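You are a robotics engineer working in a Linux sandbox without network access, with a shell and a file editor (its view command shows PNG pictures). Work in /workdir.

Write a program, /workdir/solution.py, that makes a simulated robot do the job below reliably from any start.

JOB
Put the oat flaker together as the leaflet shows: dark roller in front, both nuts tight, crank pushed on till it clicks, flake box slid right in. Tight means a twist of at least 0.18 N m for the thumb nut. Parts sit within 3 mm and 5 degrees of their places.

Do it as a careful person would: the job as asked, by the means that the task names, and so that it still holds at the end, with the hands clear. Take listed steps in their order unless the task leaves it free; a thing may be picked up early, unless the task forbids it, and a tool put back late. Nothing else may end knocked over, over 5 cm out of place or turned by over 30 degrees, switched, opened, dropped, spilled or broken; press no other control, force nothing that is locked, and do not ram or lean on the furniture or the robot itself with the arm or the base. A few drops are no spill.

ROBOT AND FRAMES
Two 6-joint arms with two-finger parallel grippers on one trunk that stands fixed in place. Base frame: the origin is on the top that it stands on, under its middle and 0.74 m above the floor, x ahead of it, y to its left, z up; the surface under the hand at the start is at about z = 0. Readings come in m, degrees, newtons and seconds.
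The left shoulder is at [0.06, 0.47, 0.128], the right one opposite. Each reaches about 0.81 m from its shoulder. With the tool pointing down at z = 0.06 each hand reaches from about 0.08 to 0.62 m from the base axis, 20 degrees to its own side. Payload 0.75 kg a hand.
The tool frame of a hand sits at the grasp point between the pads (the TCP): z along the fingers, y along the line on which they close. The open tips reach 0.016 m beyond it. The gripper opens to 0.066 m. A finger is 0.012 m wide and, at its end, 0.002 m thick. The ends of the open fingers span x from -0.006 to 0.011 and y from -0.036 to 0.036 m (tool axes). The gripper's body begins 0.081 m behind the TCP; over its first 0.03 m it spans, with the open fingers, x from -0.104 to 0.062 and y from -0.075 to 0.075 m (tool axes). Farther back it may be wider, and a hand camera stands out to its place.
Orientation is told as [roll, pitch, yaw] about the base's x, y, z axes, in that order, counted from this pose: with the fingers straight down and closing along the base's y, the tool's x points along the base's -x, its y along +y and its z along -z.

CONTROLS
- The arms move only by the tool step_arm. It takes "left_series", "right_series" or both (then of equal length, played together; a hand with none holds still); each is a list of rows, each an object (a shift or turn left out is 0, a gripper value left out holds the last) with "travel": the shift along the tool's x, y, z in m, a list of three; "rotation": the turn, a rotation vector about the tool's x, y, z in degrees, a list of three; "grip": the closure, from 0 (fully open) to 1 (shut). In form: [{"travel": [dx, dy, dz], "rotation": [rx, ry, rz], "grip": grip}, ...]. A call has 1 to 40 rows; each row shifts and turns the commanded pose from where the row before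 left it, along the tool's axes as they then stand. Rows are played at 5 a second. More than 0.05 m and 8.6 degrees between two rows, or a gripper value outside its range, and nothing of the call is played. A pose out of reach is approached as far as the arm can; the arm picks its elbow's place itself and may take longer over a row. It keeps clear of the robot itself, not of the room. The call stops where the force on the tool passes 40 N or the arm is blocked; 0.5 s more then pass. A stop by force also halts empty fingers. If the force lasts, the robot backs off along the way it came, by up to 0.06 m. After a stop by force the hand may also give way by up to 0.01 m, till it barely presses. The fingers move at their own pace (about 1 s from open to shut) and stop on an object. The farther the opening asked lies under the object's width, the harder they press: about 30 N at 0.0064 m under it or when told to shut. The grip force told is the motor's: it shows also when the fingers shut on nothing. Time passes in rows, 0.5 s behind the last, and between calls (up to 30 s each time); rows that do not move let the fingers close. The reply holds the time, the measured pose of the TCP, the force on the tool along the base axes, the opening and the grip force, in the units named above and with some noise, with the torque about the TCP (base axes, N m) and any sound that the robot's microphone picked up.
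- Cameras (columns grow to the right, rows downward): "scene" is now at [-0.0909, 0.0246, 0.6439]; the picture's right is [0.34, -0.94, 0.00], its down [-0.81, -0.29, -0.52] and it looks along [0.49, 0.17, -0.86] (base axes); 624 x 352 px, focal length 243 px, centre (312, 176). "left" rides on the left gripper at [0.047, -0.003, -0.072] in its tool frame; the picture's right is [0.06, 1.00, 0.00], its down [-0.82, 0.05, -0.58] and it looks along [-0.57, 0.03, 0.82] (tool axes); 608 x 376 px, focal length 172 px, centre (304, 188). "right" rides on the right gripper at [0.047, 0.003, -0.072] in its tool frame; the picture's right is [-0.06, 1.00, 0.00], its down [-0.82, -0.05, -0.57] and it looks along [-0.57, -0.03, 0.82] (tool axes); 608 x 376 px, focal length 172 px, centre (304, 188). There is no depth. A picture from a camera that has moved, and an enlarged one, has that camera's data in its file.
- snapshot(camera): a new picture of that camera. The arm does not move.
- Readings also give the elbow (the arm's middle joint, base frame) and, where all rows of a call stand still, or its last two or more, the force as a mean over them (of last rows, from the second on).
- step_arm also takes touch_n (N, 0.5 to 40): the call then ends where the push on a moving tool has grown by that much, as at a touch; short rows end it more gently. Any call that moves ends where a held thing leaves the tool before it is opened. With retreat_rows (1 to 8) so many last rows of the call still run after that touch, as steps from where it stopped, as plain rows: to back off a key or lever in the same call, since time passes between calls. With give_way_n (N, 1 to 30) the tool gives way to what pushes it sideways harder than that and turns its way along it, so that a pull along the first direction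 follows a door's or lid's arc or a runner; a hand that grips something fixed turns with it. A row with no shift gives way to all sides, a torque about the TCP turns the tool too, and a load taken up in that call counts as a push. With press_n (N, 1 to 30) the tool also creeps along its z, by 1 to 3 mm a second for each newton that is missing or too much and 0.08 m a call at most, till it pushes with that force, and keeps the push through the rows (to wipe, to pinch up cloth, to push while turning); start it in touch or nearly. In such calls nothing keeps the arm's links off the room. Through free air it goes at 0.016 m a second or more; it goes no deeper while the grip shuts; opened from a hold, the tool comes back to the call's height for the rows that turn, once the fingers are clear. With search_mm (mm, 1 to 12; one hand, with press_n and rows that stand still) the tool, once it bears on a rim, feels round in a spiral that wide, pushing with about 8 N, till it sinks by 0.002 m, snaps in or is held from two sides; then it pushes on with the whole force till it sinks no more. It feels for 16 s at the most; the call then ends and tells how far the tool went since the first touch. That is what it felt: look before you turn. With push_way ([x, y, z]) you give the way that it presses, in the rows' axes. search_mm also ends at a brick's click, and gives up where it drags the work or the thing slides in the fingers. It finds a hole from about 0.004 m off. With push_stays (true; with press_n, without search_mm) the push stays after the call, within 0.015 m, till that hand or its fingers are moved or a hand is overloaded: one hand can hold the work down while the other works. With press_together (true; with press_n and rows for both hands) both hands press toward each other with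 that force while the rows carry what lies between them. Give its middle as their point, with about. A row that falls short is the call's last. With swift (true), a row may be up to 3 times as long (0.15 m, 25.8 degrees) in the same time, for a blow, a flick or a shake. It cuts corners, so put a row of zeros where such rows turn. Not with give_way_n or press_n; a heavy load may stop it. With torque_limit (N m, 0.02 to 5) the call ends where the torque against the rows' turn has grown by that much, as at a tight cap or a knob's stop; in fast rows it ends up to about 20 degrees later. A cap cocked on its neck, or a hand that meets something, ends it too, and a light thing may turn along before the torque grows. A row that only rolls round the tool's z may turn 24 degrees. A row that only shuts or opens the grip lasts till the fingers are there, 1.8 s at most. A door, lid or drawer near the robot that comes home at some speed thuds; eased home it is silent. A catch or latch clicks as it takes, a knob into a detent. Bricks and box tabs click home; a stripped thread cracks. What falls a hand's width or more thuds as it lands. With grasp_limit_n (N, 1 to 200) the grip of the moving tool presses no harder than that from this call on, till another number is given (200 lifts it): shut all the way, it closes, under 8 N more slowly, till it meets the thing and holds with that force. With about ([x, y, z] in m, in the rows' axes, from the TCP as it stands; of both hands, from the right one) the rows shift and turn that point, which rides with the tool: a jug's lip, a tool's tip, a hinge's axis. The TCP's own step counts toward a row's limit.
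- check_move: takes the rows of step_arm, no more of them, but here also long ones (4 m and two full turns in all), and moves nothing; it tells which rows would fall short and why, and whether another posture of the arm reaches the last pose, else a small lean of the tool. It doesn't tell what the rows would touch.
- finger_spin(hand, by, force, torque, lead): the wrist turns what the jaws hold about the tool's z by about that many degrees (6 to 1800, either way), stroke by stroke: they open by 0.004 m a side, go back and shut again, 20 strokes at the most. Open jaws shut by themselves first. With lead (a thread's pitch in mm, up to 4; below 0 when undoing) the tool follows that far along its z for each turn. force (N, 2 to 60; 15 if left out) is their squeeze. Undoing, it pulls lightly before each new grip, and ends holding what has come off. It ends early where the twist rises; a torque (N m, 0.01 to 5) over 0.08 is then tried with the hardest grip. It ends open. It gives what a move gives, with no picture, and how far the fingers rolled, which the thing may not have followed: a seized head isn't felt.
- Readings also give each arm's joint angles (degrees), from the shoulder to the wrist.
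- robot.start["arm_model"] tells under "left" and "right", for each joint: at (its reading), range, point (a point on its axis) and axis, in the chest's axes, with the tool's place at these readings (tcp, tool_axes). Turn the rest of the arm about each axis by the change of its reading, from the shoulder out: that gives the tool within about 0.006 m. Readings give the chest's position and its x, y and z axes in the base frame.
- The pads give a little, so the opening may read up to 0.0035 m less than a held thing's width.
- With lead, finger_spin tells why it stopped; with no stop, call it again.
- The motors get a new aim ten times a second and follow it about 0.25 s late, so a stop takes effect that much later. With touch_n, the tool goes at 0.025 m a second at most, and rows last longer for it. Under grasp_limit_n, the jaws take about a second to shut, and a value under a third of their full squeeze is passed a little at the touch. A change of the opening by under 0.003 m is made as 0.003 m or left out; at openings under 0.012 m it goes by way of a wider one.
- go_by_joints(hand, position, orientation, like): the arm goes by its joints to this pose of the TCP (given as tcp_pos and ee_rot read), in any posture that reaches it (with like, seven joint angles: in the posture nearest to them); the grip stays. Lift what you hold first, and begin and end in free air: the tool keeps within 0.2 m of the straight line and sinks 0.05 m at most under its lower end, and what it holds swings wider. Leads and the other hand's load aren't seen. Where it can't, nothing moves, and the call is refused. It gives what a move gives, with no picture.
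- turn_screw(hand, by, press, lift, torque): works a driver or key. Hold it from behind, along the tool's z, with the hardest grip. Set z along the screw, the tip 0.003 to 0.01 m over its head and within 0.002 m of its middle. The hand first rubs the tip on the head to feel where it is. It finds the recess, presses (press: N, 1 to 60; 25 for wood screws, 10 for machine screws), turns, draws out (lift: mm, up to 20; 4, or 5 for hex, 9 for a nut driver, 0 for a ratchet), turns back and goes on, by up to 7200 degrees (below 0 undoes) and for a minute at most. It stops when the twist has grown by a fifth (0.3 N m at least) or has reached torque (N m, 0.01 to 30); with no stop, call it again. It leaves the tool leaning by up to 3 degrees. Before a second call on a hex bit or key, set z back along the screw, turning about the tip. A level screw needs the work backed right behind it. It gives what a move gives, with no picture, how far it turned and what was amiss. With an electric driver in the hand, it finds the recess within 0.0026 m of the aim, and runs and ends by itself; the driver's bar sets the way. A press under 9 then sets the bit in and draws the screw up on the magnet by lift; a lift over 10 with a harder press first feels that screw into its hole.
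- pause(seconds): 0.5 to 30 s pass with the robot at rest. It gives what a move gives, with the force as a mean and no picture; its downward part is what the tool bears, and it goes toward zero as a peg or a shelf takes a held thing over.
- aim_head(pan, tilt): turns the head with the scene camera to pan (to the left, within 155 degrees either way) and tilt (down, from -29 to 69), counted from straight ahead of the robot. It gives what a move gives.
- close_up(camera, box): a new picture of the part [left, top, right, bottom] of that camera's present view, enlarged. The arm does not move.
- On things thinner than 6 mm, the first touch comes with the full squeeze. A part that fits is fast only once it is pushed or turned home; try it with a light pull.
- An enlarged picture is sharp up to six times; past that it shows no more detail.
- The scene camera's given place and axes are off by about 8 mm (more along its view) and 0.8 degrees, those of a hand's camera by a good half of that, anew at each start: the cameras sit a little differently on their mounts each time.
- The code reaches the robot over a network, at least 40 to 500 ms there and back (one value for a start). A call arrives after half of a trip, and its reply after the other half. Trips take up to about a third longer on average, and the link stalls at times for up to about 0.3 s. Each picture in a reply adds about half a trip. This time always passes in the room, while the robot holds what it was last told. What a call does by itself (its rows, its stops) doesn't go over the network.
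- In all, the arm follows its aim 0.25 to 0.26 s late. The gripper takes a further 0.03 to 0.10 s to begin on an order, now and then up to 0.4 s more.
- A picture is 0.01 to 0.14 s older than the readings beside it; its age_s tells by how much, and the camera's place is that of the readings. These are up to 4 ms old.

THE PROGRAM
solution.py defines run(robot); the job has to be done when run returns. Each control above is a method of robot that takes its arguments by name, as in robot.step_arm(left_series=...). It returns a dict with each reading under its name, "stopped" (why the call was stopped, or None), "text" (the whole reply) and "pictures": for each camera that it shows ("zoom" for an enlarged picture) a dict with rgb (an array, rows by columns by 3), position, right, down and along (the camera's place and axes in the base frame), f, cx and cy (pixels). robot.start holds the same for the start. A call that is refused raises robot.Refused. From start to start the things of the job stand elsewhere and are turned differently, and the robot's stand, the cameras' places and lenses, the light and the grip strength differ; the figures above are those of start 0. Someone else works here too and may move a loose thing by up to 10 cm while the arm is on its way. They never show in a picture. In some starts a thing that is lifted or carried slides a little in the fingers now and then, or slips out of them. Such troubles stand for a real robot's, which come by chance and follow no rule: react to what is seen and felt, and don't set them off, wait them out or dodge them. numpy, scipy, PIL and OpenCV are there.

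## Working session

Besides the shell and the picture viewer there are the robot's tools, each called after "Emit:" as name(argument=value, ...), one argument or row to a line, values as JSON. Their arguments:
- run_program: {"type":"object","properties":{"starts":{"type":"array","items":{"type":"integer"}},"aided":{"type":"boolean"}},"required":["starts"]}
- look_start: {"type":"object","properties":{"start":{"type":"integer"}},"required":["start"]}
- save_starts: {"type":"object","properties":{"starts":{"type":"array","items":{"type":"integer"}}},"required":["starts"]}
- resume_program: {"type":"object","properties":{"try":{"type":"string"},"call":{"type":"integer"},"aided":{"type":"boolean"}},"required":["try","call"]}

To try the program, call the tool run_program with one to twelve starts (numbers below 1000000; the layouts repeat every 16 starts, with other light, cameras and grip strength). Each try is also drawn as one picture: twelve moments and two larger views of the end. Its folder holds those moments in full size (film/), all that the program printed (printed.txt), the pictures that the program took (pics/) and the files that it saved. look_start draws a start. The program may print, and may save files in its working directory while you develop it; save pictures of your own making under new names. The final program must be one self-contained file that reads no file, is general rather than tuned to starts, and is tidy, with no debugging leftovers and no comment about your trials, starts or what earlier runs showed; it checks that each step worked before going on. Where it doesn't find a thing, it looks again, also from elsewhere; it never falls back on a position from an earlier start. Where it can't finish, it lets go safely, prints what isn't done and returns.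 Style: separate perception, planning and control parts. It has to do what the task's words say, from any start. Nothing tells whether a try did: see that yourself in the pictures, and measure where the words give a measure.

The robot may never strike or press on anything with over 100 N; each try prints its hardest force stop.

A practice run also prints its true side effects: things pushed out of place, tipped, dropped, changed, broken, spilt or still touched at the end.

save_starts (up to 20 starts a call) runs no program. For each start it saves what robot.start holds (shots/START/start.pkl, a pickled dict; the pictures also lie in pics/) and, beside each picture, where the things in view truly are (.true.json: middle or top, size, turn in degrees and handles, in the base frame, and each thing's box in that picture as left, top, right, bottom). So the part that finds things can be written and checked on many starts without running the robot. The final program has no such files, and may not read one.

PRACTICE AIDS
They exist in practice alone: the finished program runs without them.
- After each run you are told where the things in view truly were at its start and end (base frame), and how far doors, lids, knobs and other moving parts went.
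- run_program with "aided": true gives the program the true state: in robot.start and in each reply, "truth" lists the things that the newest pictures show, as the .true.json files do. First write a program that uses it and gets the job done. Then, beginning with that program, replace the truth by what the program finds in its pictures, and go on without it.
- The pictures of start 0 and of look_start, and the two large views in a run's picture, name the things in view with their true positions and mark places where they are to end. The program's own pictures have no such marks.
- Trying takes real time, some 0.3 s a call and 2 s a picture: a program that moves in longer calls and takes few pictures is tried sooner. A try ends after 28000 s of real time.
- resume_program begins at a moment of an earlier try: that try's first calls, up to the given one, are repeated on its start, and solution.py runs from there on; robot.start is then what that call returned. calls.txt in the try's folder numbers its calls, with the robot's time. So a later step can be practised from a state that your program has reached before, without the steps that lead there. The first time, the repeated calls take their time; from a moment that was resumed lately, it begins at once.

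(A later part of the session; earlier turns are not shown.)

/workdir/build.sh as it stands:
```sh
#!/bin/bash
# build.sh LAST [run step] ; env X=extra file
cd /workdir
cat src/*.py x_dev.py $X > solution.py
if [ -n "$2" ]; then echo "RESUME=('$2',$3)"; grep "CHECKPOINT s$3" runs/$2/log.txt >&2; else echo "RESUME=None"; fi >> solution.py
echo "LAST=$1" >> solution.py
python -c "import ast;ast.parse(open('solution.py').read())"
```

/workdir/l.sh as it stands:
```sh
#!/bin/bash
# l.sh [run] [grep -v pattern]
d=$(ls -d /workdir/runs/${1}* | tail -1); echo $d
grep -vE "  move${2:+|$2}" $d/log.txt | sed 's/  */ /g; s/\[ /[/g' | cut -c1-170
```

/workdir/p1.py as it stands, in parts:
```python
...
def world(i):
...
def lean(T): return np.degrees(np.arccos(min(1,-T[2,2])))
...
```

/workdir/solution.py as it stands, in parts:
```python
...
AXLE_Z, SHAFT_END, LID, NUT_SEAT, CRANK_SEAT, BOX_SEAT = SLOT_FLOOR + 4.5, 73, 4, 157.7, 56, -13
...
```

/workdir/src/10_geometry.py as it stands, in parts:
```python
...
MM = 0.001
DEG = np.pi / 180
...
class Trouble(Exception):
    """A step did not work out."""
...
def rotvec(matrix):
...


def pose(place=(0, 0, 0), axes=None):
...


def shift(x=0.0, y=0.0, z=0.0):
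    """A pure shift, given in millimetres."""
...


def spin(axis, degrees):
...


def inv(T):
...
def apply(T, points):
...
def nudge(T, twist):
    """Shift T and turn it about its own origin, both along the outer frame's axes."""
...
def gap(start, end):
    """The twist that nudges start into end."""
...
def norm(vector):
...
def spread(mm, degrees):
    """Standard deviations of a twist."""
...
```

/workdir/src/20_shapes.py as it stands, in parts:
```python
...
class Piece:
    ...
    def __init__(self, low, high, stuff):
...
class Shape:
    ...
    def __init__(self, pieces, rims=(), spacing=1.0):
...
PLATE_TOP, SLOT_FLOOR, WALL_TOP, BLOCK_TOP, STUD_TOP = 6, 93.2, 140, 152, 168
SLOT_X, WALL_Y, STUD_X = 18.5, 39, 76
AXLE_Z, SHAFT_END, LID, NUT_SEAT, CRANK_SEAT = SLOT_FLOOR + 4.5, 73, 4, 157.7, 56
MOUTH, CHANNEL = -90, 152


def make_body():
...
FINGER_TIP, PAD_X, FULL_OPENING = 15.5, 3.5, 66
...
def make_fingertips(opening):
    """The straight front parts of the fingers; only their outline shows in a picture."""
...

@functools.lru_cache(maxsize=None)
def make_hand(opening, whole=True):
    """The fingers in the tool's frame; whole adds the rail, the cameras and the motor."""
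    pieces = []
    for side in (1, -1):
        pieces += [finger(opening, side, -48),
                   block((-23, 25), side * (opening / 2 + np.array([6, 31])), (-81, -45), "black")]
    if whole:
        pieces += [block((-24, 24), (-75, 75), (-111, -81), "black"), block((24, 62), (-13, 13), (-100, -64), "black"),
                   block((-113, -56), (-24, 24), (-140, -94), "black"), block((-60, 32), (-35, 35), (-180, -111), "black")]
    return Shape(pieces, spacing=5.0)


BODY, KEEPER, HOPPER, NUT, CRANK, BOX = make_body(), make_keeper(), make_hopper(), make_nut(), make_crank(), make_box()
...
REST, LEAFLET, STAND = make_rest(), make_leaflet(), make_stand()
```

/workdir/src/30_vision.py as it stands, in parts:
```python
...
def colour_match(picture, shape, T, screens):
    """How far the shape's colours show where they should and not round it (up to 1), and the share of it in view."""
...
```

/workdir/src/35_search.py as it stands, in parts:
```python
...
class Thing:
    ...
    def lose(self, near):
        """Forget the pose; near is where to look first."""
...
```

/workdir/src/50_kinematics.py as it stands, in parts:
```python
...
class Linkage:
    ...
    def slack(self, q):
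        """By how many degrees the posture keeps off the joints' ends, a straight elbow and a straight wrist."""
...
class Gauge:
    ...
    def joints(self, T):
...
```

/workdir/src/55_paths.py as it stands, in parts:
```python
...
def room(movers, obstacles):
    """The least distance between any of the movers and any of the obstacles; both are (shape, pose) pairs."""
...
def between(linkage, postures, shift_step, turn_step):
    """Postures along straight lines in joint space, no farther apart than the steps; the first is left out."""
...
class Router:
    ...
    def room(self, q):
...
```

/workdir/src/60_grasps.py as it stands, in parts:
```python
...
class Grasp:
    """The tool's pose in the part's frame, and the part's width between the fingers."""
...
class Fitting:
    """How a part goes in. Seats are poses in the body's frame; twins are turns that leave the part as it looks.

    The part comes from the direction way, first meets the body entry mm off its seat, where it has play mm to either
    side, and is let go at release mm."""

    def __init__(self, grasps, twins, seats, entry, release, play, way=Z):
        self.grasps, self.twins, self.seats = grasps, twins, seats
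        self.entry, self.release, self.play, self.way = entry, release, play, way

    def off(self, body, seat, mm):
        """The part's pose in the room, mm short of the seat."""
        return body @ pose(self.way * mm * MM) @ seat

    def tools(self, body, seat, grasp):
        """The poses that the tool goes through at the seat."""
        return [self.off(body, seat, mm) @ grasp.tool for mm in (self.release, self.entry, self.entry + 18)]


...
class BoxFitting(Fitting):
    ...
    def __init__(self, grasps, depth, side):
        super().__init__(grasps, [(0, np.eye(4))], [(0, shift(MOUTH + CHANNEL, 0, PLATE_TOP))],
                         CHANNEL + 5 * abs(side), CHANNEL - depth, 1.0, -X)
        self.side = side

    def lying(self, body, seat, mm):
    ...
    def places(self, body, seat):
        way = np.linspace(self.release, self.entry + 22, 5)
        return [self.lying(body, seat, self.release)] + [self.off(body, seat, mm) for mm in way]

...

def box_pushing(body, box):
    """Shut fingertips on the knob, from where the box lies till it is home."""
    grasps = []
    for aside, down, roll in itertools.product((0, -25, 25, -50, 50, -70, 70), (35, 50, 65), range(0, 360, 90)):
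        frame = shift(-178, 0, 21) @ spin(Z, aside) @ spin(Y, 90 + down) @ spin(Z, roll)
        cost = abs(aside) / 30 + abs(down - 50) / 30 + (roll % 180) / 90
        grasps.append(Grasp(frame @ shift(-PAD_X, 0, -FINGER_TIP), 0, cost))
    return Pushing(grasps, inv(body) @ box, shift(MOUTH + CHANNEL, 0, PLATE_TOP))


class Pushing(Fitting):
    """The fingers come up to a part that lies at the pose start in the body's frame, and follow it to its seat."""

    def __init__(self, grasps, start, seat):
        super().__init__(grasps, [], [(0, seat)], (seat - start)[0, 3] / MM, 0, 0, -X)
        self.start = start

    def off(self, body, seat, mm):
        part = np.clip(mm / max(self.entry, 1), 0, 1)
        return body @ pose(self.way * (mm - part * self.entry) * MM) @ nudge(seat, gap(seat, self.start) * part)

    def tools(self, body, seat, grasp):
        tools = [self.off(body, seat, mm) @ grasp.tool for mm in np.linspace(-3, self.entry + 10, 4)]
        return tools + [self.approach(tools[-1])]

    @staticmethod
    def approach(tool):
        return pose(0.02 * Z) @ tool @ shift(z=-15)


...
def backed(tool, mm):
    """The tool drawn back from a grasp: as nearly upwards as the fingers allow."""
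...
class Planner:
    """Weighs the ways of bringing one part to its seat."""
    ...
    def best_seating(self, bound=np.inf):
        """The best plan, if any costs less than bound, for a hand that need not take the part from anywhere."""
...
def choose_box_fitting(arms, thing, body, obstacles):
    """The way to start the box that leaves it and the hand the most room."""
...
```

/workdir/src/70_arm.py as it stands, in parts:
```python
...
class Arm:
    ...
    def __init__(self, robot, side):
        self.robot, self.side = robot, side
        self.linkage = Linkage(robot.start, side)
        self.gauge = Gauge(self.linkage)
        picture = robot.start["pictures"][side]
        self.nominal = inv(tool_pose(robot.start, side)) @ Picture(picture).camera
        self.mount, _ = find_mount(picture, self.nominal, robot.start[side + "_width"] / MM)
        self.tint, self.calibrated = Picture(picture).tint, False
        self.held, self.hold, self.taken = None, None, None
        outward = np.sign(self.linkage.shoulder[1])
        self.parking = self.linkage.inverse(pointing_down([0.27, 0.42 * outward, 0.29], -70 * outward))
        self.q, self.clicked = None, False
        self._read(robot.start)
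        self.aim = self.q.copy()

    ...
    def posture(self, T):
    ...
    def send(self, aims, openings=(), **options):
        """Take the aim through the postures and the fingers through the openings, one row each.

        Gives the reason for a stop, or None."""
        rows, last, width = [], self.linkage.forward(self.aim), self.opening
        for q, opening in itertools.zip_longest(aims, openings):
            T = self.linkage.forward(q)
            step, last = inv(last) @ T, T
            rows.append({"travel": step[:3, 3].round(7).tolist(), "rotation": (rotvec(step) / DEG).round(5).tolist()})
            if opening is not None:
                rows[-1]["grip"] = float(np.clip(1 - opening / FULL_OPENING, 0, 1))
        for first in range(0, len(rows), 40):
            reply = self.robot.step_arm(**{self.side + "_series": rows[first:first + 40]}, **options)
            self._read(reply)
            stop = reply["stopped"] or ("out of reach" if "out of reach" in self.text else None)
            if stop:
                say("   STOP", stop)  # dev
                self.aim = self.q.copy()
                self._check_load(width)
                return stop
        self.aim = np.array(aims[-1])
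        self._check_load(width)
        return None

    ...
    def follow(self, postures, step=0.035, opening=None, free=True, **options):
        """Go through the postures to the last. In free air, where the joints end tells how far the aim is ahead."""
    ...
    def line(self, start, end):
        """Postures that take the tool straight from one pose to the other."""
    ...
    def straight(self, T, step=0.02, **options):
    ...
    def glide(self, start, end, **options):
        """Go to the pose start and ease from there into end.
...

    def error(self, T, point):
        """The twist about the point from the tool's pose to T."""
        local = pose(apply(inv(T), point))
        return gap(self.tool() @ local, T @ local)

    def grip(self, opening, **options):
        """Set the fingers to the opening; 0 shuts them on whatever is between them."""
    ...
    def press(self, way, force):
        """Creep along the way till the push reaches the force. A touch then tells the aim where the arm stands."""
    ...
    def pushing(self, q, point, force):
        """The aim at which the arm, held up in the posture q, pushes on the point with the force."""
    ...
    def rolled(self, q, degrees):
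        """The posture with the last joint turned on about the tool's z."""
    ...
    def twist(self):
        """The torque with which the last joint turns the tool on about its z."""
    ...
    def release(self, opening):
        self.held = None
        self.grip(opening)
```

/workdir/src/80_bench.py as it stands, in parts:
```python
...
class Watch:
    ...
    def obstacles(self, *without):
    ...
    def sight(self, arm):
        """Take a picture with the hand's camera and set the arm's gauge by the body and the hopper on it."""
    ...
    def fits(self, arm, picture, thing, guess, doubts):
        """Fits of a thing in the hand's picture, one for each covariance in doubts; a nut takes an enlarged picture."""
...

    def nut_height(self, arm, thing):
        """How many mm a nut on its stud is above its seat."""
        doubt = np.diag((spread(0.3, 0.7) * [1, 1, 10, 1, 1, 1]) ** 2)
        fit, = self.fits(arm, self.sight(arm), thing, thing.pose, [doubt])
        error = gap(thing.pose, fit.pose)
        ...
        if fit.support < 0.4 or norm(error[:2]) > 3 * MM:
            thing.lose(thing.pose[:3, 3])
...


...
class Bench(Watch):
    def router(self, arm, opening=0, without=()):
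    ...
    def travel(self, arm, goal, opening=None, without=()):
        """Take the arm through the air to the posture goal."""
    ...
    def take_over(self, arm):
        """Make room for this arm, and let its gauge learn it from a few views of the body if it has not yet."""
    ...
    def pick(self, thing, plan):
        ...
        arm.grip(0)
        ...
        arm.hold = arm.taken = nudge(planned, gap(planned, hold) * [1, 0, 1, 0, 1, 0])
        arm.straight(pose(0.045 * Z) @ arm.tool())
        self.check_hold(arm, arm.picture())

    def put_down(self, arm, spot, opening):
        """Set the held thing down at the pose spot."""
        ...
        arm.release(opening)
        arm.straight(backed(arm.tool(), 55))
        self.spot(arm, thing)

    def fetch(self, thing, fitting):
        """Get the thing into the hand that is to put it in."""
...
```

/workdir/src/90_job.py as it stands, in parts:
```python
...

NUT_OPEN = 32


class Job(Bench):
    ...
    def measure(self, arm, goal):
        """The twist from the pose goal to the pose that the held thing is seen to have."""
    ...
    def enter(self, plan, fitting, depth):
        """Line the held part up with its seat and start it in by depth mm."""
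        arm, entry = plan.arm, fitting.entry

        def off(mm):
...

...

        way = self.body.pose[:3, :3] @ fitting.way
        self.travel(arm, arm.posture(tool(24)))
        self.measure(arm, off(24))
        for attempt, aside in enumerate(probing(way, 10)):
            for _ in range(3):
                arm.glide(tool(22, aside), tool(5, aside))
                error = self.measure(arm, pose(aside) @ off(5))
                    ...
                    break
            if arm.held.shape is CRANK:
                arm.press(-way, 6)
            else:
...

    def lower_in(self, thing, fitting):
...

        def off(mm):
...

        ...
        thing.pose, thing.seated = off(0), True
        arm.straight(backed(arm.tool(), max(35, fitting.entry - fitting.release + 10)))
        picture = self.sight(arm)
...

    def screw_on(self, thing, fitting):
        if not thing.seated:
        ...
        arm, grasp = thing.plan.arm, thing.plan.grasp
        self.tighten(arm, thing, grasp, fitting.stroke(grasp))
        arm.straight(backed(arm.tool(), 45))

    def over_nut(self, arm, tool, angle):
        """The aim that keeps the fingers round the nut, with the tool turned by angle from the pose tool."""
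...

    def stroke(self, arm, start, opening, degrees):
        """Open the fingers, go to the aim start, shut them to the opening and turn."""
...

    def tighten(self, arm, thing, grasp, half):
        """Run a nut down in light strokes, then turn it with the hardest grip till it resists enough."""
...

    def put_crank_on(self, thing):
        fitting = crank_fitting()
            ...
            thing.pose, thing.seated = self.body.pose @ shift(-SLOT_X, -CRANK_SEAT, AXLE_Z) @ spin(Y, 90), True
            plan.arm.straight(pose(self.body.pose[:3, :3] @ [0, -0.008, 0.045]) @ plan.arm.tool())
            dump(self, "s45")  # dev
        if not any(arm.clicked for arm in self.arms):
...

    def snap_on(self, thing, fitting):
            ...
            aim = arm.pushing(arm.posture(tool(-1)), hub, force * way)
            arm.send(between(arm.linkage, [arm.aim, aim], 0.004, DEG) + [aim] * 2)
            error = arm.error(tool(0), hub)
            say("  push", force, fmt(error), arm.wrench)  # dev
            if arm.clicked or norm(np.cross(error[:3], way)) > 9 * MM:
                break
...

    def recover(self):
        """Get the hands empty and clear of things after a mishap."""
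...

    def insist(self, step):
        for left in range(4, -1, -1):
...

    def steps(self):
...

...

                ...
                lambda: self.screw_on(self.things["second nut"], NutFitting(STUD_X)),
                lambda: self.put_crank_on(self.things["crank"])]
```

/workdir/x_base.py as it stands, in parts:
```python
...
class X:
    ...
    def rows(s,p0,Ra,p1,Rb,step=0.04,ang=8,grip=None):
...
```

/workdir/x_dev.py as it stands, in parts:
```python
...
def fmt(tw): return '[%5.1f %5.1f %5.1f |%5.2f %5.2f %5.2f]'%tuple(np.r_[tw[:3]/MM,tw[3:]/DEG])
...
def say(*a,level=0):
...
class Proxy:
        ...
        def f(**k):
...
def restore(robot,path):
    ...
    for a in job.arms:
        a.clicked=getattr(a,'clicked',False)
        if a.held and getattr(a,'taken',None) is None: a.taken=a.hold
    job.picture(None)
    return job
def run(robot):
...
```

```bash
cd /workdir && cp -r src tmp/src_bak3 && cat p1.py p5.py dev.py m.py kp.py
```

```text
from sv import *
import time
Wd=pickle.load(open('tmp/worlds.pkl','rb'))
class A:
    def __init__(s,st,h): s.side=h; s.linkage=Linkage(st,h); s.gauge=Gauge(s.linkage)
st=pickle.load(open('shots/0/start.pkl','rb')); arms=[A(st,h) for h in HANDS]
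def world(i):
    th=make_things(); tp=true_poses(truth(i)); off=[Wd[i]['pale roller'][:3,3]-T[:3,3] for t,T in tp if t.name=='pale roller'][0]*[1,1,0]
    for n,T in Wd[i].items():
        if T is not None: th[n].pose=pose(-off)@T
    th['flake box'].pose=th['flake box'].pose@shift(75)
    for k in ('keeper','nut'):
        L=[T for t,T in tp if t.name=='first '+k]
        if len(L)==2: th['first '+k].pose,th['second '+k].pose=L
    for (j,x,y,a) in ((5,.488,.135,-11),(12,.492,.063,50),(13,.561,.097,-98)):
        if i==j: th['second keeper'].pose=pose([x,y,0])@spin(Z,a+90)
    return th
def lean(T): return np.degrees(np.arccos(min(1,-T[2,2])))
if __name__=='__main__':
  for i in map(int,sys.argv[1:] or range(16)):
    th=world(i); B=th['body'].pose; walls=[WALL_Y,-WALL_Y]; line=''; t0=time.time()
    for n,f in (('dark roller',lambda:roller_fitting(-SLOT_X,10,(0,))),('pale roller',lambda:roller_fitting(SLOT_X,19,(0,180))),('first keeper',lambda:keeper_fitting(walls)),('second keeper',lambda:keeper_fitting(walls)),('hopper',hopper_fitting),('first nut',lambda:nut_fitting(STUD_X)),('second nut',lambda:nut_fitting(-STUD_X))):
        t=th[n]; line+=' |'+n[:2]+n.split()[-1][0]
        if t.pose is None: continue
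        for k in range(3):
            try: p=Planner(arms,t,f(),B,[(STAND,np.eye(4))]+[(o.shape,o.pose) for o in th.values() if o is not t and o.pose is not None]).plan()
            except Trouble as e: line+=' '+str(e); break
            line+=' %s%.1f/%d'%(p.arm.side[0],p.cost,lean(t.pose@p.twin@p.grasp.tool))
            if p.spot is None:
                t.pose=B@p.seat
                if 'keeper' in n: walls.remove(round(p.seat[1,3]/MM)); line+='w'*(p.grasp.width>50)
                break
            t.pose=p.spot
    print(i,'%.0fs'%(time.time()-t0),line)
from p1 import *
for i in map(int,sys.argv[1:]):
    th=world(i); B=th['body'].pose
    th['hopper'].pose=B@shift(z=BLOCK_TOP)
    for n,x in (('first nut',-76),('second nut',76)): th[n].pose=B@shift(x,0,NUT_SEAT)
    for n in ('first keeper','second keeper','pale roller','dark roller','crank'): th[n].pose=None
    t=th['flake box']; obs=[(STAND,np.eye(4))]+[(o.shape,o.pose) for o in th.values() if o is not t and o.pose is not None]
    print(i,'rest',th['roller rest'].pose[:2,3]/MM)
    for c,f in box_fittings():
        p=Planner(arms,t,f,B,obs).best_seating()
        print(CHANNEL-f.release,f.side,[round(room([(BOX,T)],obs[:1])/MM) for T in f.places(B,f.seats[0][1])],p and '%s %.1f'%(p.arm.side,p.cost),p and [round(room([hand_at(T,66)],obs)/MM) for T in f.tools(B,p.seat,p.grasp)])
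import glob, json, pickle, sys
for _f in sorted(glob.glob('/workdir/src/*.py')):
    exec(compile(open(_f).read(),_f,'exec'))
np.set_printoptions(precision=4,suppress=True,linewidth=170)
def rawpic(path):
    d=json.load(open(path[:-4]+'.json')); d['rgb']=cv2.imread(path)[:,:,::-1].copy(); return d
def loadpic(path,**k): return Picture(rawpic(path),**k)
def draw(pic,items,scale=2,screens=()):
    im=cv2.resize(pic.rgb[:,:,::-1].astype(np.uint8),None,fx=scale,fy=scale,interpolation=cv2.INTER_CUBIC)
    cols=[(0,0,255),(255,0,255),(0,255,255),(255,128,0),(0,255,0)]
    for k,(sh,T) in enumerate(items):
        idx=visible_edges(pic,sh,T,screens,most=3000)
        for u,v in (pic.project(apply(T,sh.points[idx]))+0.5)*scale-0.5:
            cv2.circle(im,(int(round(u*16)),int(round(v*16))),12,cols[k%5],-1,cv2.LINE_AA,4)
    return im
def mont(ims,nc,out):
    h=max(i.shape[0] for i in ims); w=max(i.shape[1] for i in ims); nr=(len(ims)+nc-1)//nc
    M=np.zeros((nr*h,nc*w,3),np.uint8)
    for k,i in enumerate(ims): M[k//nc*h:k//nc*h+i.shape[0],k%nc*w:k%nc*w+i.shape[1]]=i
    cv2.imwrite(out,M)
def fmt(tw): return '[%6.1f %6.1f %6.1f | %5.2f %5.2f %5.2f]'%tuple(np.r_[tw[:3]/MM,tw[3:]/DEG])
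import sys,cv2,numpy as np,glob
# m.py run cols scale k1 k2 ...   montage of overlay pictures
run=glob.glob('/workdir/runs/%s*'%sys.argv[1])[0]; nc=int(sys.argv[2]); sc=float(sys.argv[3])
ims=[]
for k in sys.argv[4:]:
    crop=None
    if ':' in k: k,c=k.split(':'); crop=list(map(int,c.split(',')))
    f=glob.glob(f'{run}/k{int(k):03d}.jpg')[0] if k.isdigit() else glob.glob(f'{run}/{k}')[0]
    im=cv2.imread(f)
    if crop: im=im[crop[1]:crop[3],crop[0]:crop[2]]
    im=cv2.resize(im,None,fx=sc,fy=sc,interpolation=cv2.INTER_AREA); cv2.putText(im,k[-14:],(4,16),0,0.55,(0,255,255),2); ims.append(im)
h=max(i.shape[0] for i in ims); w=max(i.shape[1] for i in ims); nr=(len(ims)+nc-1)//nc
M=np.zeros((nr*h,nc*w,3),np.uint8)
for k,i in enumerate(ims): M[k//nc*h:k//nc*h+i.shape[0],k%nc*w:k%nc*w+i.shape[1]]=i
cv2.imwrite('/workdir/tmp/m.jpg',M,[1,88]); print(M.shape)
from dev import *
def loadk(path):
    d=pickle.load(open(path,'rb')); pic=Picture(d,d['camera'],d['tint'])
    sh=lambda n: globals()[n] if isinstance(n,str) else None
    items=[(sh(n),T) for n,T in d['items']]
    scr=[(sh(n) or make_hand(n,np.linalg.norm(T[:3,3]-d['camera'][:3,3])>0.1),T,m) for n,T,m in d['screens']]
    return pic,items,scr
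if __name__=='__main__':
  import time
  for f in sys.argv[1:]:
    pic,items,scr=loadk(f); sh,T=items[0]; t0=time.time()
    n=[k for k,v in globals().items() if v is sh][0]
    print(f[-10:],n,'%.2f %.2f'%colour_match(pic,sh,T,scr),'%.2fs'%(time.time()-t0),'off: %.2f %.2f'%colour_match(pic,sh,shift(40,30,0)@T,scr))
```

View /workdir/start0/pics/000_scene.png

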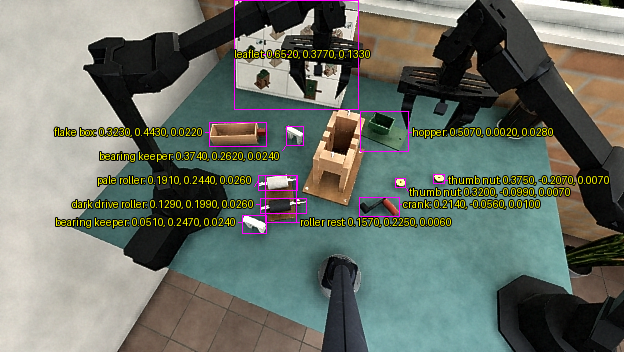

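```bash
cd /workdir && python - <<'EOF'
import re
p='src/60_grasps.py'; s=open(p).read()
a=s.index('def box_pushing(body, box):'); b=s.index('class Pushing(Fitting):')
s=s[:a]+'''@functools.lru_cache(maxsize=None)
def knob_touches():
    """Ways in which shut fingertips can bear on the end of the box's knob."""
    grasps, tips = [], make_fingertips(0).points
    for aside, down, roll in itertools.product((0, -25, 25, -50, 50, -70, 70), (35, 50, 65, 80, 90), range(0, 360, 90)):
        tool = shift(z=21) @ spin(Z, aside) @ spin(Y, 90 + down) @ spin(Z, roll) @ shift(-PAD_X, 0, -FINGER_TIP)
        points = apply(tool, tips) / MM
        ahead = points[(points[:, 2] < 35) & (np.abs(points[:, 1]) < 8), 0].max()
        grasps.append(Grasp(shift(-178 - ahead) @ tool, 0, abs(aside) / 30 + abs(down - 50) / 30 + (roll % 180) / 90))
    return grasps


'''+s[b:]
s=s.replace('''        super().__init__(grasps, [(0, np.eye(4))], [(0, shift(MOUTH + CHANNEL, 0, PLATE_TOP))],
                         CHANNEL + 5 * abs(side), CHANNEL - depth, 1.0, -X)
        self.side = side
''','''        super().__init__(grasps, [(0, np.eye(4))], [(0, BOX_SEAT)], CHANNEL + 5 * abs(side), CHANNEL - depth, 1.2, -X)
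        self.side, self.runway = side, 14
''')
s=s.replace("way = np.linspace(self.release, self.entry + 22, 5)","way = np.linspace(self.release, self.entry + self.runway, 5)")
s=s.replace('''        self.entry, self.release, self.play, self.way = entry, release, play, way
''','''        self.entry, self.release, self.play, self.way, self.runway = entry, release, play, way, 22
''')
s=s.replace('''    The part comes from the direction way, first meets the body entry mm off its seat, where it has play mm to either
    side, and is let go at release mm."""''','''    The part comes from the direction way, is lined up over runway mm, first meets the body entry mm off its seat,
    where it has play mm to either side, and is let go at release mm."""''')
s+='''

def choose_box_push(arms, thing, body, obstacles):
    """(fitting, plan) for pushing the box home, or only part of the way if no one posture of the hand does well."""
    start, best, least = inv(body) @ thing.pose, None, np.inf
    for cost, part in ((0, 1), (4, 0.5), (6, 0.25)):
        fitting = Pushing(knob_touches(), start, nudge(start, gap(start, BOX_SEAT) * part))
        plan = Planner(arms, thing, fitting, body, obstacles).best_seating(least - cost)
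        if plan and (part == 1 or fitting.entry > 15):
            best, least = (fitting, plan), cost + plan.cost
    if best is None:
        raise Trouble("no hand can push the box")
    return best
'''
open(p,'w').write(s)
p='src/20_shapes.py'; s=open(p).read()
s=s.replace("MOUTH, CHANNEL = -90, 152\n","MOUTH, CHANNEL = -90, 152\nBOX_SEAT = shift(MOUTH + CHANNEL, 0, PLATE_TOP)\n")
open(p,'w').write(s)
EOF
cat > p4.py <<'EOF'
from p1 import *
for i in map(int,sys.argv[1:] or range(16)):
    th=world(i); B=th['body'].pose
    th['hopper'].pose=B@shift(z=BLOCK_TOP)
    for n,x in (('first nut',-76),('second nut',76)): th[n].pose=B@shift(x,0,NUT_SEAT)
    for n in ('first keeper','second keeper','pale roller','dark roller'): th[n].pose=None
    th['crank'].pose=B@shift(-SLOT_X, -CRANK_SEAT, AXLE_Z) @ spin(Y, 90)
    t=th['flake box']; obs=[(STAND,np.eye(4))]+[(o.shape,o.pose) for o in th.values() if o is not t and o.pose is not None]
    t0=time.time(); f=choose_box_fitting(arms,t,B,obs); line='%d d%d s%d'%(i,CHANNEL-f.release,f.side)
    p=Planner(arms,t,f,B,obs).plan(); line+=' %s %.1f %s'%(p.arm.side,p.cost,'relay'*(p.spot is not None))
    line+=' clr '+str([round(room([(BOX,T)],[o for o in obs if o[0] is not BODY])/MM) for T in f.places(B,BOX_SEAT)])
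    t.pose=f.lying(B,BOX_SEAT,f.release)
    while gap(inv(B)@t.pose,BOX_SEAT)[0]>MM:
        try: g,p=choose_box_push(arms,t,B,obs)
        except Trouble as e: line+=str(e); break
        line+=' | %s %.1f %dmm lean %d'%(p.arm.side[0],p.cost,g.entry,lean(p.grasp.tool)); t.pose=B@p.seat
    print(line,'%.0fs'%(time.time()-t0))
EOF
python p4.py
```

```text
0 d50 s0 left 2.1  clr [25, 25, 22, 20, 20, 19] | l 0.8 102mm lean 40 3s
1 d50 s0 left 2.1  clr [38, 27, 28, 44, 48, 44] | l 0.0 101mm lean 40 3s
2 d50 s0 left 2.1  clr [38, 27, 28, 44, 40, 31] | l 0.8 102mm lean 40 3s
3 d22 s1 left 2.2  clr [10, 10, 8, 7, 11, 16] | r 2.2 130mm lean 54 12s
4 d40 s1 left 2.7  clr [38, 29, 26, 21, 16, 7] | r 7.1 112mm lean 54 15s
5 d50 s0 left 2.1  clr [38, 27, 28, 44, 41, 33] | l 0.8 102mm lean 40 3s
6 d40 s0 left 1.6  clr [38, 27, 35, 49, 50, 37] | l 2.2 112mm lean 54 6s
7 d40 s0 left 1.6  clr [38, 27, 35, 49, 48, 36] | l 2.3 111mm lean 54 6s
8 d50 s-1 left 2.4  clr [38, 26, 33, 31, 31, 27] | l 2.2 102mm lean 54 7s
9 d22 s1 left 2.1  clr [8, 8, 7, 6, 9, 14] | r 2.4 130mm lean 54 13s
10 d40 s0 left 6.3  clr [38, 27, 35, 49, 49, 36] | r 2.2 111mm lean 54 6s
11 d40 s1 left 5.8  clr [38, 29, 26, 21, 17, 8] | r 7.0 112mm lean 54 16s
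12 d40 s-1 left 1.6  clr [38, 25, 32, 30, 28, 29] | l 2.2 112mm lean 54 7s
13 d40 s0 left 2.1  clr [38, 27, 35, 49, 48, 36] | l 2.2 112mm lean 54 6s
14 d40 s0 left 1.6  clr [38, 27, 35, 49, 50, 38] | l 2.2 112mm lean 54 7s
15 d50 s-1 left 2.1  clr [38, 26, 33, 38, 49, 50] | l 0.8 102mm lean 40 5s
```

```bash
cd /workdir && python - <<'EOF'
p='src/70_arm.py'; s=open(p).read()
s=s.replace('''        self.q, self.clicked = None, False
''','''        self.q, self.clicked, self.asked, self.way_out = None, False, FULL_OPENING, Z
''')
s=s.replace('''                rows[-1]["grip"] = float(np.clip(1 - opening / FULL_OPENING, 0, 1))
''','''                rows[-1]["grip"], self.asked = float(np.clip(1 - opening / FULL_OPENING, 0, 1)), opening
''')
s=s.replace('''    def error(self, T, point):''','''    def withdraw(self, mm, way=None):
        """Draw back along the way, or else off a grasp, by up to mm: as far as the arm reaches."""
        for part in (1, 0.75, 0.5, 0.25):
            goal = backed(self.tool(), part * mm) if way is None else pose(way * part * mm * MM) @ self.tool()
            q = self.gauge.joints(goal)
            if q is not None and self.linkage.slack(q) > -1:
                self.straight(goal)
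                break

    def error(self, T, point):''')
s=s.replace('''        self.held = None
        self.grip(opening)''','''        self.held, self.way_out = None, Z
        self.grip(opening)''')
open(p,'w').write(s)

p='src/80_bench.py'; s=open(p).read()
s=s.replace('''    def nut_height(self, arm, thing):''','''    def examine(self, arm, thing, doubt):
        """The pose in which a part on the body is seen, near the one that it should have."""
        picture, screens = self.sight(arm), self.screens(arm, thing)
        fit, = self.fits(arm, picture, thing, thing.pose, [np.diag(doubt ** 2)])
        agreement, share = colour_match(picture, thing.shape, fit.pose, screens)
        say("examine", thing.name, fmt(gap(thing.pose, fit.pose)), "%.2f %d col %.2f %.2f" % (fit.support, fit.count, agreement, share))  # dev
        if fit.support < 0.45 or agreement < 0.2:
            thing.lose(thing.pose[:3, 3])
            raise Trouble(f"the {thing.name} is not where it was put")
        return fit.pose

    def nut_height(self, arm, thing):''')
s=s.replace("        arm.straight(pose(0.045 * Z) @ arm.tool())\n","        arm.withdraw(45, Z)\n")
s=s.replace("        arm.straight(backed(arm.tool(), 55))\n","        arm.withdraw(55)\n")
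open(p,'w').write(s)

p='src/90_job.py'; s=open(p).read()
s=s.replace('''        arm, entry = plan.arm, fitting.entry
''','''        arm, entry, runway = plan.arm, fitting.entry, fitting.runway
''')
s=s.replace('''        self.travel(arm, arm.posture(tool(24)))
        self.measure(arm, off(24))
''','''        self.travel(arm, arm.posture(tool(runway + 2)))
        self.measure(arm, off(runway + 2))
''')
s=s.replace("arm.glide(tool(22, aside), tool(5, aside))","arm.glide(tool(runway, aside), tool(5, aside))")
s=s.replace('''            if arm.held.shape is CRANK:
                arm.press(-way, 6)''','''            arm.way_out = way
            if arm.held.shape is CRANK:
                arm.press(-way, 6)''')
a=s.index('        arm.straight(backed(arm.tool(), max(35'); b=s.index('    def screw_on')
s=s[:a]+'''        arm.withdraw(max(35, fitting.entry - fitting.release + 10))
        seen = self.examine(arm, thing, spread(2, 2))

'''+s[b:]
a=s.index('        self.tighten(arm, thing, grasp, fitting.stroke(grasp))'); b=s.index('    def over_nut')
s=s[:a]+'''        half = fitting.stroke(grasp)
        self.tighten(arm, thing, grasp, half, self.run_down(arm, thing, grasp, half))
        arm.withdraw(45)

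'''+s[b:]
a=s.index('    def tighten'); b=s.index('    def put_crank_on')
s=s[:a]+'''    def run_down(self, arm, thing, grasp, half):
        """Turn a nut in light strokes till it drags; gives the twist with which a free stroke ends."""
        heights, twists, widths = [], [], []
        for count in range(int(15 * 180 / half)):
            if count % (12 if not heights or heights[-1] > 1.8 else 4) == 0:
                arm.grip(NUT_OPEN)
                heights.append(self.nut_height(arm, thing))
                if heights[-1] < 0.05:
                    break
            tool = thing.pose @ grasp.tool
            self._t, self._s = tool, half  # dev
            self.stroke(arm, self.over_nut(arm, tool, -half), 21, 2 * half)
            twists.append(arm.twist())
            widths.append(arm.opening)
            if heights[-1] < 1.5 and (twists[-1] > np.median(twists) + 0.09 or arm.opening > np.median(widths) + 0.6):
                break
        else:
            raise Trouble(f"the {thing.name} does not run down")
        return np.median(twists) if len(twists) > 5 else 0.1

    def tighten(self, arm, thing, grasp, half, idle):
        """Turn a nut with the hardest grip till it resists enough.

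        The twist that is read holds the wrist's friction, and the push of leaning pads, which grows along a stroke."""
        tool, firm = thing.pose @ grasp.tool, 0
        for _ in range(12):
            self._t, self._s = tool, -half  # dev
            self.stroke(arm, self.over_nut(arm, tool, -half), 0, 0)
            peak = 0
            for _ in range(int(2 * half / 3.5)):
                arm.send([arm.rolled(arm.aim, 3.5)] * 3)
                part = rotvec(inv(tool) @ arm.tool())[2] / DEG / half
                peak = max(peak, arm.twist() - WRIST_FRICTION - max(0, idle - WRIST_FRICTION) * (part + abs(part) / 2))
                say("   firm %.2f w %.1f part %.2f peak %.2f" % (arm.twist(), arm.opening, part, peak))  # dev
                if peak > 0.3:
                    break
            arm.send([arm.aim] * 3, [NUT_OPEN])
            say("   opened %.2f" % arm.twist())  # dev
            peak -= max(0, arm.twist() - 2 * WRIST_FRICTION)
            firm += 3 if peak > 0.27 else peak > 0.2
            if firm >= 3 and self.nut_height(arm, thing) < 1.2:
                return
        raise Trouble(f"the {thing.name} does not get tight")

'''+s[b:]
s=s.replace("NUT_OPEN = 32\n","NUT_OPEN, WRIST_FRICTION = 32, 0.05\n")
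s=s.replace("            plan.arm.straight(pose(self.body.pose[:3, :3] @ [0, -0.008, 0.045]) @ plan.arm.tool())\n","            plan.arm.withdraw(45, self.body.pose[:3, :3] @ [0, -0.17, 0.98])\n")
s=s.replace('''            arm.send(between(arm.linkage, [arm.aim, aim], 0.004, DEG) + [aim] * 2)
            error = arm.error(tool(0), hub)''','''            stop = arm.send(between(arm.linkage, [arm.aim, aim], 0.004, DEG) + [aim] * 2)
            error = arm.error(tool(0), hub)''')
s=s.replace("            if arm.clicked or norm(np.cross(error[:3], way)) > 9 * MM:","            if stop or arm.clicked or norm(np.cross(error[:3], way)) > 9 * MM:")
a=s.index('    def recover'); b=s.index('    def insist')
s=s[:a]+'''    def start_box(self, thing):
        """Put the box's nose into its channel and set it down."""
        fitting = choose_box_fitting(self.arms, thing, self.body.pose, self.obstacles(thing))
        say("box fitting", CHANNEL - fitting.release, fitting.side)  # dev
        plan = self.fetch(thing, fitting)
        arm, body = plan.arm, self.body.pose
        self.enter(plan, fitting, 20)
        held, down = (place(body, plan.seat, fitting.release) for place in (fitting.off, fitting.lying))
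        arm.straight(held @ inv(arm.hold), 0.01, free=False)
        say("  in", fmt(self.measure(arm, held)), arm.wrench)  # dev
        arm.glide(held @ inv(arm.hold), pose(-2 * MM * Z) @ down @ inv(arm.hold), free=False)
        thing.pose = nudge(down, self.measure(arm, down) * [1, 1, 0, 0, 0, 1])
        say("  down", fmt(gap(down, arm.tool() @ arm.hold)), arm.wrench)  # dev
        arm.release(FULL_OPENING)
        thing.seated = True
        arm.withdraw(45)
        thing.pose = self.examine(arm, thing, spread(2, 2))

    def push_box(self, thing):
        """Push the box on by its knob; gives by how many mm it is still out."""
        body = self.body.pose
        fitting, plan = choose_box_push(self.arms, thing, body, self.obstacles(thing))
        arm, way = plan.arm, body[:3, 0]

        def tool(mm):
            return fitting.off(body, plan.seat, mm) @ plan.grasp.tool

        self.take_over(arm)
        say("PUSH", arm.side, "%.1f %.0f mm" % (plan.cost, fitting.entry))  # dev
        self.travel(arm, arm.posture(fitting.approach(tool(fitting.entry + 10))), 0)
        for _ in range(2):
            self.sight(arm)
            arm.glide(fitting.approach(tool(fitting.entry + 10)), tool(fitting.entry + 8))
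        for mm in np.linspace(fitting.entry, -2, int(fitting.entry / 30) + 2)[1:]:
            self.sight(arm)
            stop = arm.straight(tool(mm), 0.008, free=False)
            lag = arm.error(tool(mm), tool(mm)[:3, 3])[:3] @ way / MM
            say("  pushed", "%.0f" % mm, fmt(arm.error(tool(mm), tool(mm)[:3, 3])), arm.wrench)  # dev
            if stop or lag > 10:
                break
        else:
            arm.send([arm.pushing(arm.posture(tool(-2)), tool(0)[:3, 3], 5 * way)] * 4)
            say("  pushed home", fmt(arm.error(tool(0), tool(0)[:3, 3])), arm.wrench)  # dev
        left = max(mm + lag, 0)
        thing.pose = fitting.off(body, plan.seat, left)
        arm.follow(arm.line(arm.tool(), tool(left + 10)) + [arm.posture(fitting.approach(tool(left + 10)))], 0.012)
        thing.pose = self.examine(arm, thing, spread(1.5, 1) * [3, 1, 0.5, 1, 1, 1])
        return gap(inv(body) @ thing.pose, BOX_SEAT)[0] / MM

    def slide_box_in(self, thing):
        if not thing.seated:
            self.start_box(thing)
        if not any(self.push_box(thing) < 1.5 for _ in range(5)):
            raise Trouble("the flake box does not slide right in")

    def recover(self):
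        """Get the hands empty and clear of things after a mishap."""
        for arm in self.arms:
            if arm.held:
                arm.withdraw(45, arm.way_out)
                self.put_down(arm, arm.held.pose, min(arm.opening + 16, FULL_OPENING))
            if arm.opening > arm.asked + 1.5:
                arm.release(min(arm.opening + 8, FULL_OPENING))
            if self.router(arm).room(arm.q) < 0.02:
                arm.withdraw(50)

'''+s[b:]
s=s.replace('''lambda: self.put_crank_on(self.things["crank"])]''','''lambda: self.put_crank_on(self.things["crank"]),
                lambda: self.slide_box_in(self.things["flake box"])]''')
open(p,'w').write(s)
s=open('x_dev.py').read()
s=s.replace("        a.clicked=getattr(a,'clicked',False)\n","        a.clicked=getattr(a,'clicked',False)\n")
s=s.replace("    job.picture(None)\n    return job","    if path.endswith('038_start4/s8.state'): job.things['flake box'].pose=job.things['flake box'].pose@shift(75)\n    job.picture(None)\n    return job")
open('x_dev.py','w').write(s)
EOF
./build.sh 9 038_start4 8
```

```text
643 1001 CHECKPOINT s8 call 643
```

Emit:
resume_program(
  try="038_start4",
  call=643,
)

```text
start 4: the program ran to its end; ended at 1150 s after 67 calls; force stops 1, the hardest at 54 N; side effects: none; picture: runs/039_start4/film.png
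truly, at the start (base frame, m): dark drive roller middle [0.196, 0.213, 0.026], turned 149.0 degrees; pale roller middle [0.266, 0.181, 0.026], turned 149.0 degrees; bearing keeper middle [0.436, 0.141, 0.024], turned 146.0 degrees; bearing keeper middle [0.441, 0.252, 0.024], turned -124.0 degrees; hopper middle [0.483, -0.176, 0.028], turned 34.0 degrees; flake box middle [0.245, 0.432, 0.022], turned 158.0 degrees; thumb nut middle [0.221, -0.276, 0.007], turned -100.0 degrees; thumb nut middle [0.327, -0.26, 0.007], turned 83.0 degrees; crank middle [0.272, -0.161, 0.01], turned -22.0 degrees; roller rest middle [0.232, 0.201, 0.006], turned -121.0 degrees
truly, at the end (base frame, m): hopper middle [0.32, 0.0, 0.18], turned -90.0 degrees; flake box middle [0.293, 0.002, 0.03], turned -90.0 degrees; thumb nut middle [0.244, 0.0, 0.164], turned -114.0 degrees; thumb nut middle [0.396, 0.0, 0.164], turned -31.0 degrees; crank middle [0.301, -0.092, 0.067], turned 178.0 degrees; roller rest middle [0.232, 0.201, 0.006], turned -121.0 degrees
```

```bash
cd /workdir && ./l.sh 039 "sight"
```

```text
/workdir/runs/039_start4
644 1001 box fitting 40 -1
645 1001 PLAN flake box left 2.9 direct
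648 1026 spot flake box [-0.4 1.1 0.4 | 0.28 -0.08 -0.01] 0.85 0.91 405
650 1028 spot flake box [-0.1 -0.6 -0.0 |-0.06 0.07 0.02] 0.74 0.86 429
652 1031 spot flake box [0.4 1.4 0.1 |-0.12 -0.08 -0.08] 0.65 0.85 476
652 1031 at grasp [0.4 0.1 -0.4 |-0.18 -0.19 -0.07]
653 1032 closed 57.1 of 58.0
655 1034 hold flake box [-0.2 -0.1 -0.3 | 0.09 0.25 0.22] 0.87 [-0.2 -0.2 -0.3 | 0.01 0.24 0.28] 0.86 475 w 57.1
657 1046 hold flake box [-0.4 -0.4 -0.6 | 0.43 -0.13 0.36] 0.84 [-0.4 -0.5 -0.6 | 0.44 -0.13 0.37] 0.84 471 w 57.1
659 1049 hold flake box [-0.4 -0.4 -0.6 | 0.51 -0.07 0.30] 0.85 [-0.4 -0.4 -0.6 | 0.74 -0.10 0.30] 0.84 472 w 57.1
659 1049 hover [0.2 0.2 -4.8 | 0.14 0.27 0.25]
661 1052 hold flake box [-0.4 -0.4 -0.6 | 0.54 -0.10 0.30] 0.84 [-0.4 -0.4 -0.6 | 0.60 -0.09 0.30] 0.85 472 w 57.1
661 1052 hover [1.4 1.3 -3.2 | 0.25 0.06 0.04]
663 1055 hold flake box [-0.3 -0.3 -0.5 | 0.41 -0.04 0.27] 0.86 [-0.4 -0.4 -0.5 | 0.41 -0.06 0.34] 0.85 473 w 57.1
663 1055 hover [-0.0 -1.2 0.4 | 0.09 0.01 -0.10]
665 1058 hold flake box [-0.4 -0.4 -0.5 | 0.36 -0.07 0.35] 0.81 [-0.4 -0.5 -0.6 | 0.42 -0.09 0.37] 0.82 472 w 57.1
665 1058 peck 0 [19.4 -1.6 0.1 |-0.28 0.34 5.01] [0.8 3.7 -1.2 -0.06 0. -0.07]
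667 1060 hold flake box [-0.2 -0.3 -0.4 | 0.14 0.10 0.22] 0.75 [-0.3 -0.5 -0.4 |-0.19 0.09 0.43] 0.76 475 w 57.1
667 1060 in [-1.5 -0.6 -1.1 |-0.15 0.51 0.47] [-0.9 4.8 -0.9 -0.09 0. -0.08]
669 1063 hold flake box [-0.2 -0.3 -0.3 | 0.21 0.06 0.26] 0.67 [-0.2 -0.4 -0.3 | 0.05 0.05 0.34] 0.67 473 w 57.1
669 1063 down [0.8 -1.1 1.7 |-0.51 -0.08 0.03] [-1.7 -1.5 3.2 0.2 -0.11 0.09]
672 1066 examine flake box [5.2 -1.6 4.9 | 1.42 -0.87 -1.85] 0.68 405 col 0.92 0.63
672 1066 PUSH left 7.0 106 mm
680 1091 pushed 79 [3.4 3.9 -7.0 | 1.17 0.16 0.68] [-2.8 1.1 7.5 -0.16 -0.09 0.02]
682 1093 pushed 52 [4.3 3.6 -6.5 | 0.96 -0.00 0.76] [-4.7 1.8 9. -0.21 -0.03 0.04]
684 1095 pushed 25 [10.6 6.6 -10.7 | 1.77 0.19 1.79] [-9.3 4.7 13.6 -0.17 -0.03 0.02]
686 1097 examine flake box [-2.0 0.8 0.2 |-0.40 1.28 -0.57] 0.87 15 col 1.00 0.03
686 1097 PUSH left 0.9 38 mm
694 1117 !! step_arm stops so far: 1, the hardest at 54 N / stopped in row 4 (left hand): the force on the tool passed its limit at 54 N (the readings are from after the 
694 1117 STOP stopped in row 4 (left hand): the force on the tool passed its limit at 54 N (the readings are from after the stop); the commanded pose is now the measured 
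694 1117 pushed 18 [28.3 -4.2 -4.9 |-0.44 -0.38 1.56] [0.8 0.9 0.3 -0.02 0. -0.04]
695 1119 !! step_arm stops so far: 1, the hardest at 54 N
696 1119 examine flake box [-8.6 3.1 -0.3 | 1.14 -1.20 5.05] 0.94 183 col 0.92 0.41
697 1127 !! step_arm stops so far: 1, the hardest at 54 N
697 1127 PUSH right 3.2 55 mm
698 1136 !! step_arm stops so far: 1, the hardest at 54 N
699 1137 !! step_arm stops so far: 1, the hardest at 54 N
701 1140 !! step_arm stops so far: 1, the hardest at 54 N
703 1142 !! step_arm stops so far: 1, the hardest at 54 N
705 1145 !! step_arm stops so far: 1, the hardest at 54 N
705 1145 pushed 26 [1.9 0.2 1.6 | 0.12 -0.02 -0.65] [-1.4 -3.4 0.3 0. -0.05 -0.09]
707 1147 !! step_arm stops so far: 1, the hardest at 54 N
707 1147 pushed -2 [3.8 -0.7 2.4 | 0.14 -0.92 -0.57] [-2. -2.5 1.3 -0.05 0.1 0.05]
708 1148 !! step_arm stops so far: 1, the hardest at 54 N
708 1148 pushed home [1.6 -0.8 2.2 | 0.15 -1.07 -0.18] [-10.5 -2. -1.5 -0.01 0.16 0.16]
709 1150 !! step_arm stops so far: 1, the hardest at 54 N
710 1150 examine flake box [1.1 0.5 -0.2 | 1.32 0.32 -0.81] 0.86 96 col 0.94 0.11
710 1150 CHECKPOINT s9 call 710
```

```bash
cd /workdir && ls runs/039_start4/ | head -60 | tr '\n' ' '; python m.py 039 3 0.45 672 679 683 686 693 696
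```

```text
calls.txt film film.png k648.jpg k648b.pkl k650.jpg k650b.pkl k652.jpg k652b.pkl k655.jpg k655b.pkl k657.jpg k657b.pkl k659.jpg k659b.pkl k661.jpg k661b.pkl k663.jpg k663b.pkl k665.jpg k665b.pkl k667.jpg k667b.pkl k669.jpg k669b.pkl k672.jpg k672b.pkl k675.jpg k675b.pkl k677.jpg k677b.pkl k679.jpg k679b.pkl k681.jpg k681b.pkl k683.jpg k683b.pkl k686.jpg k686b.pkl k689.jpg k689b.pkl k691.jpg k691b.pkl k693.jpg k693b.pkl k696.jpg k696b.pkl k700.jpg k700b.pkl k702.jpg k702b.pkl k704.jpg k704b.pkl k706.jpg k706b.pkl k710.jpg k710b.pkl log.txt pics printed.txt (676, 1641, 3)
```

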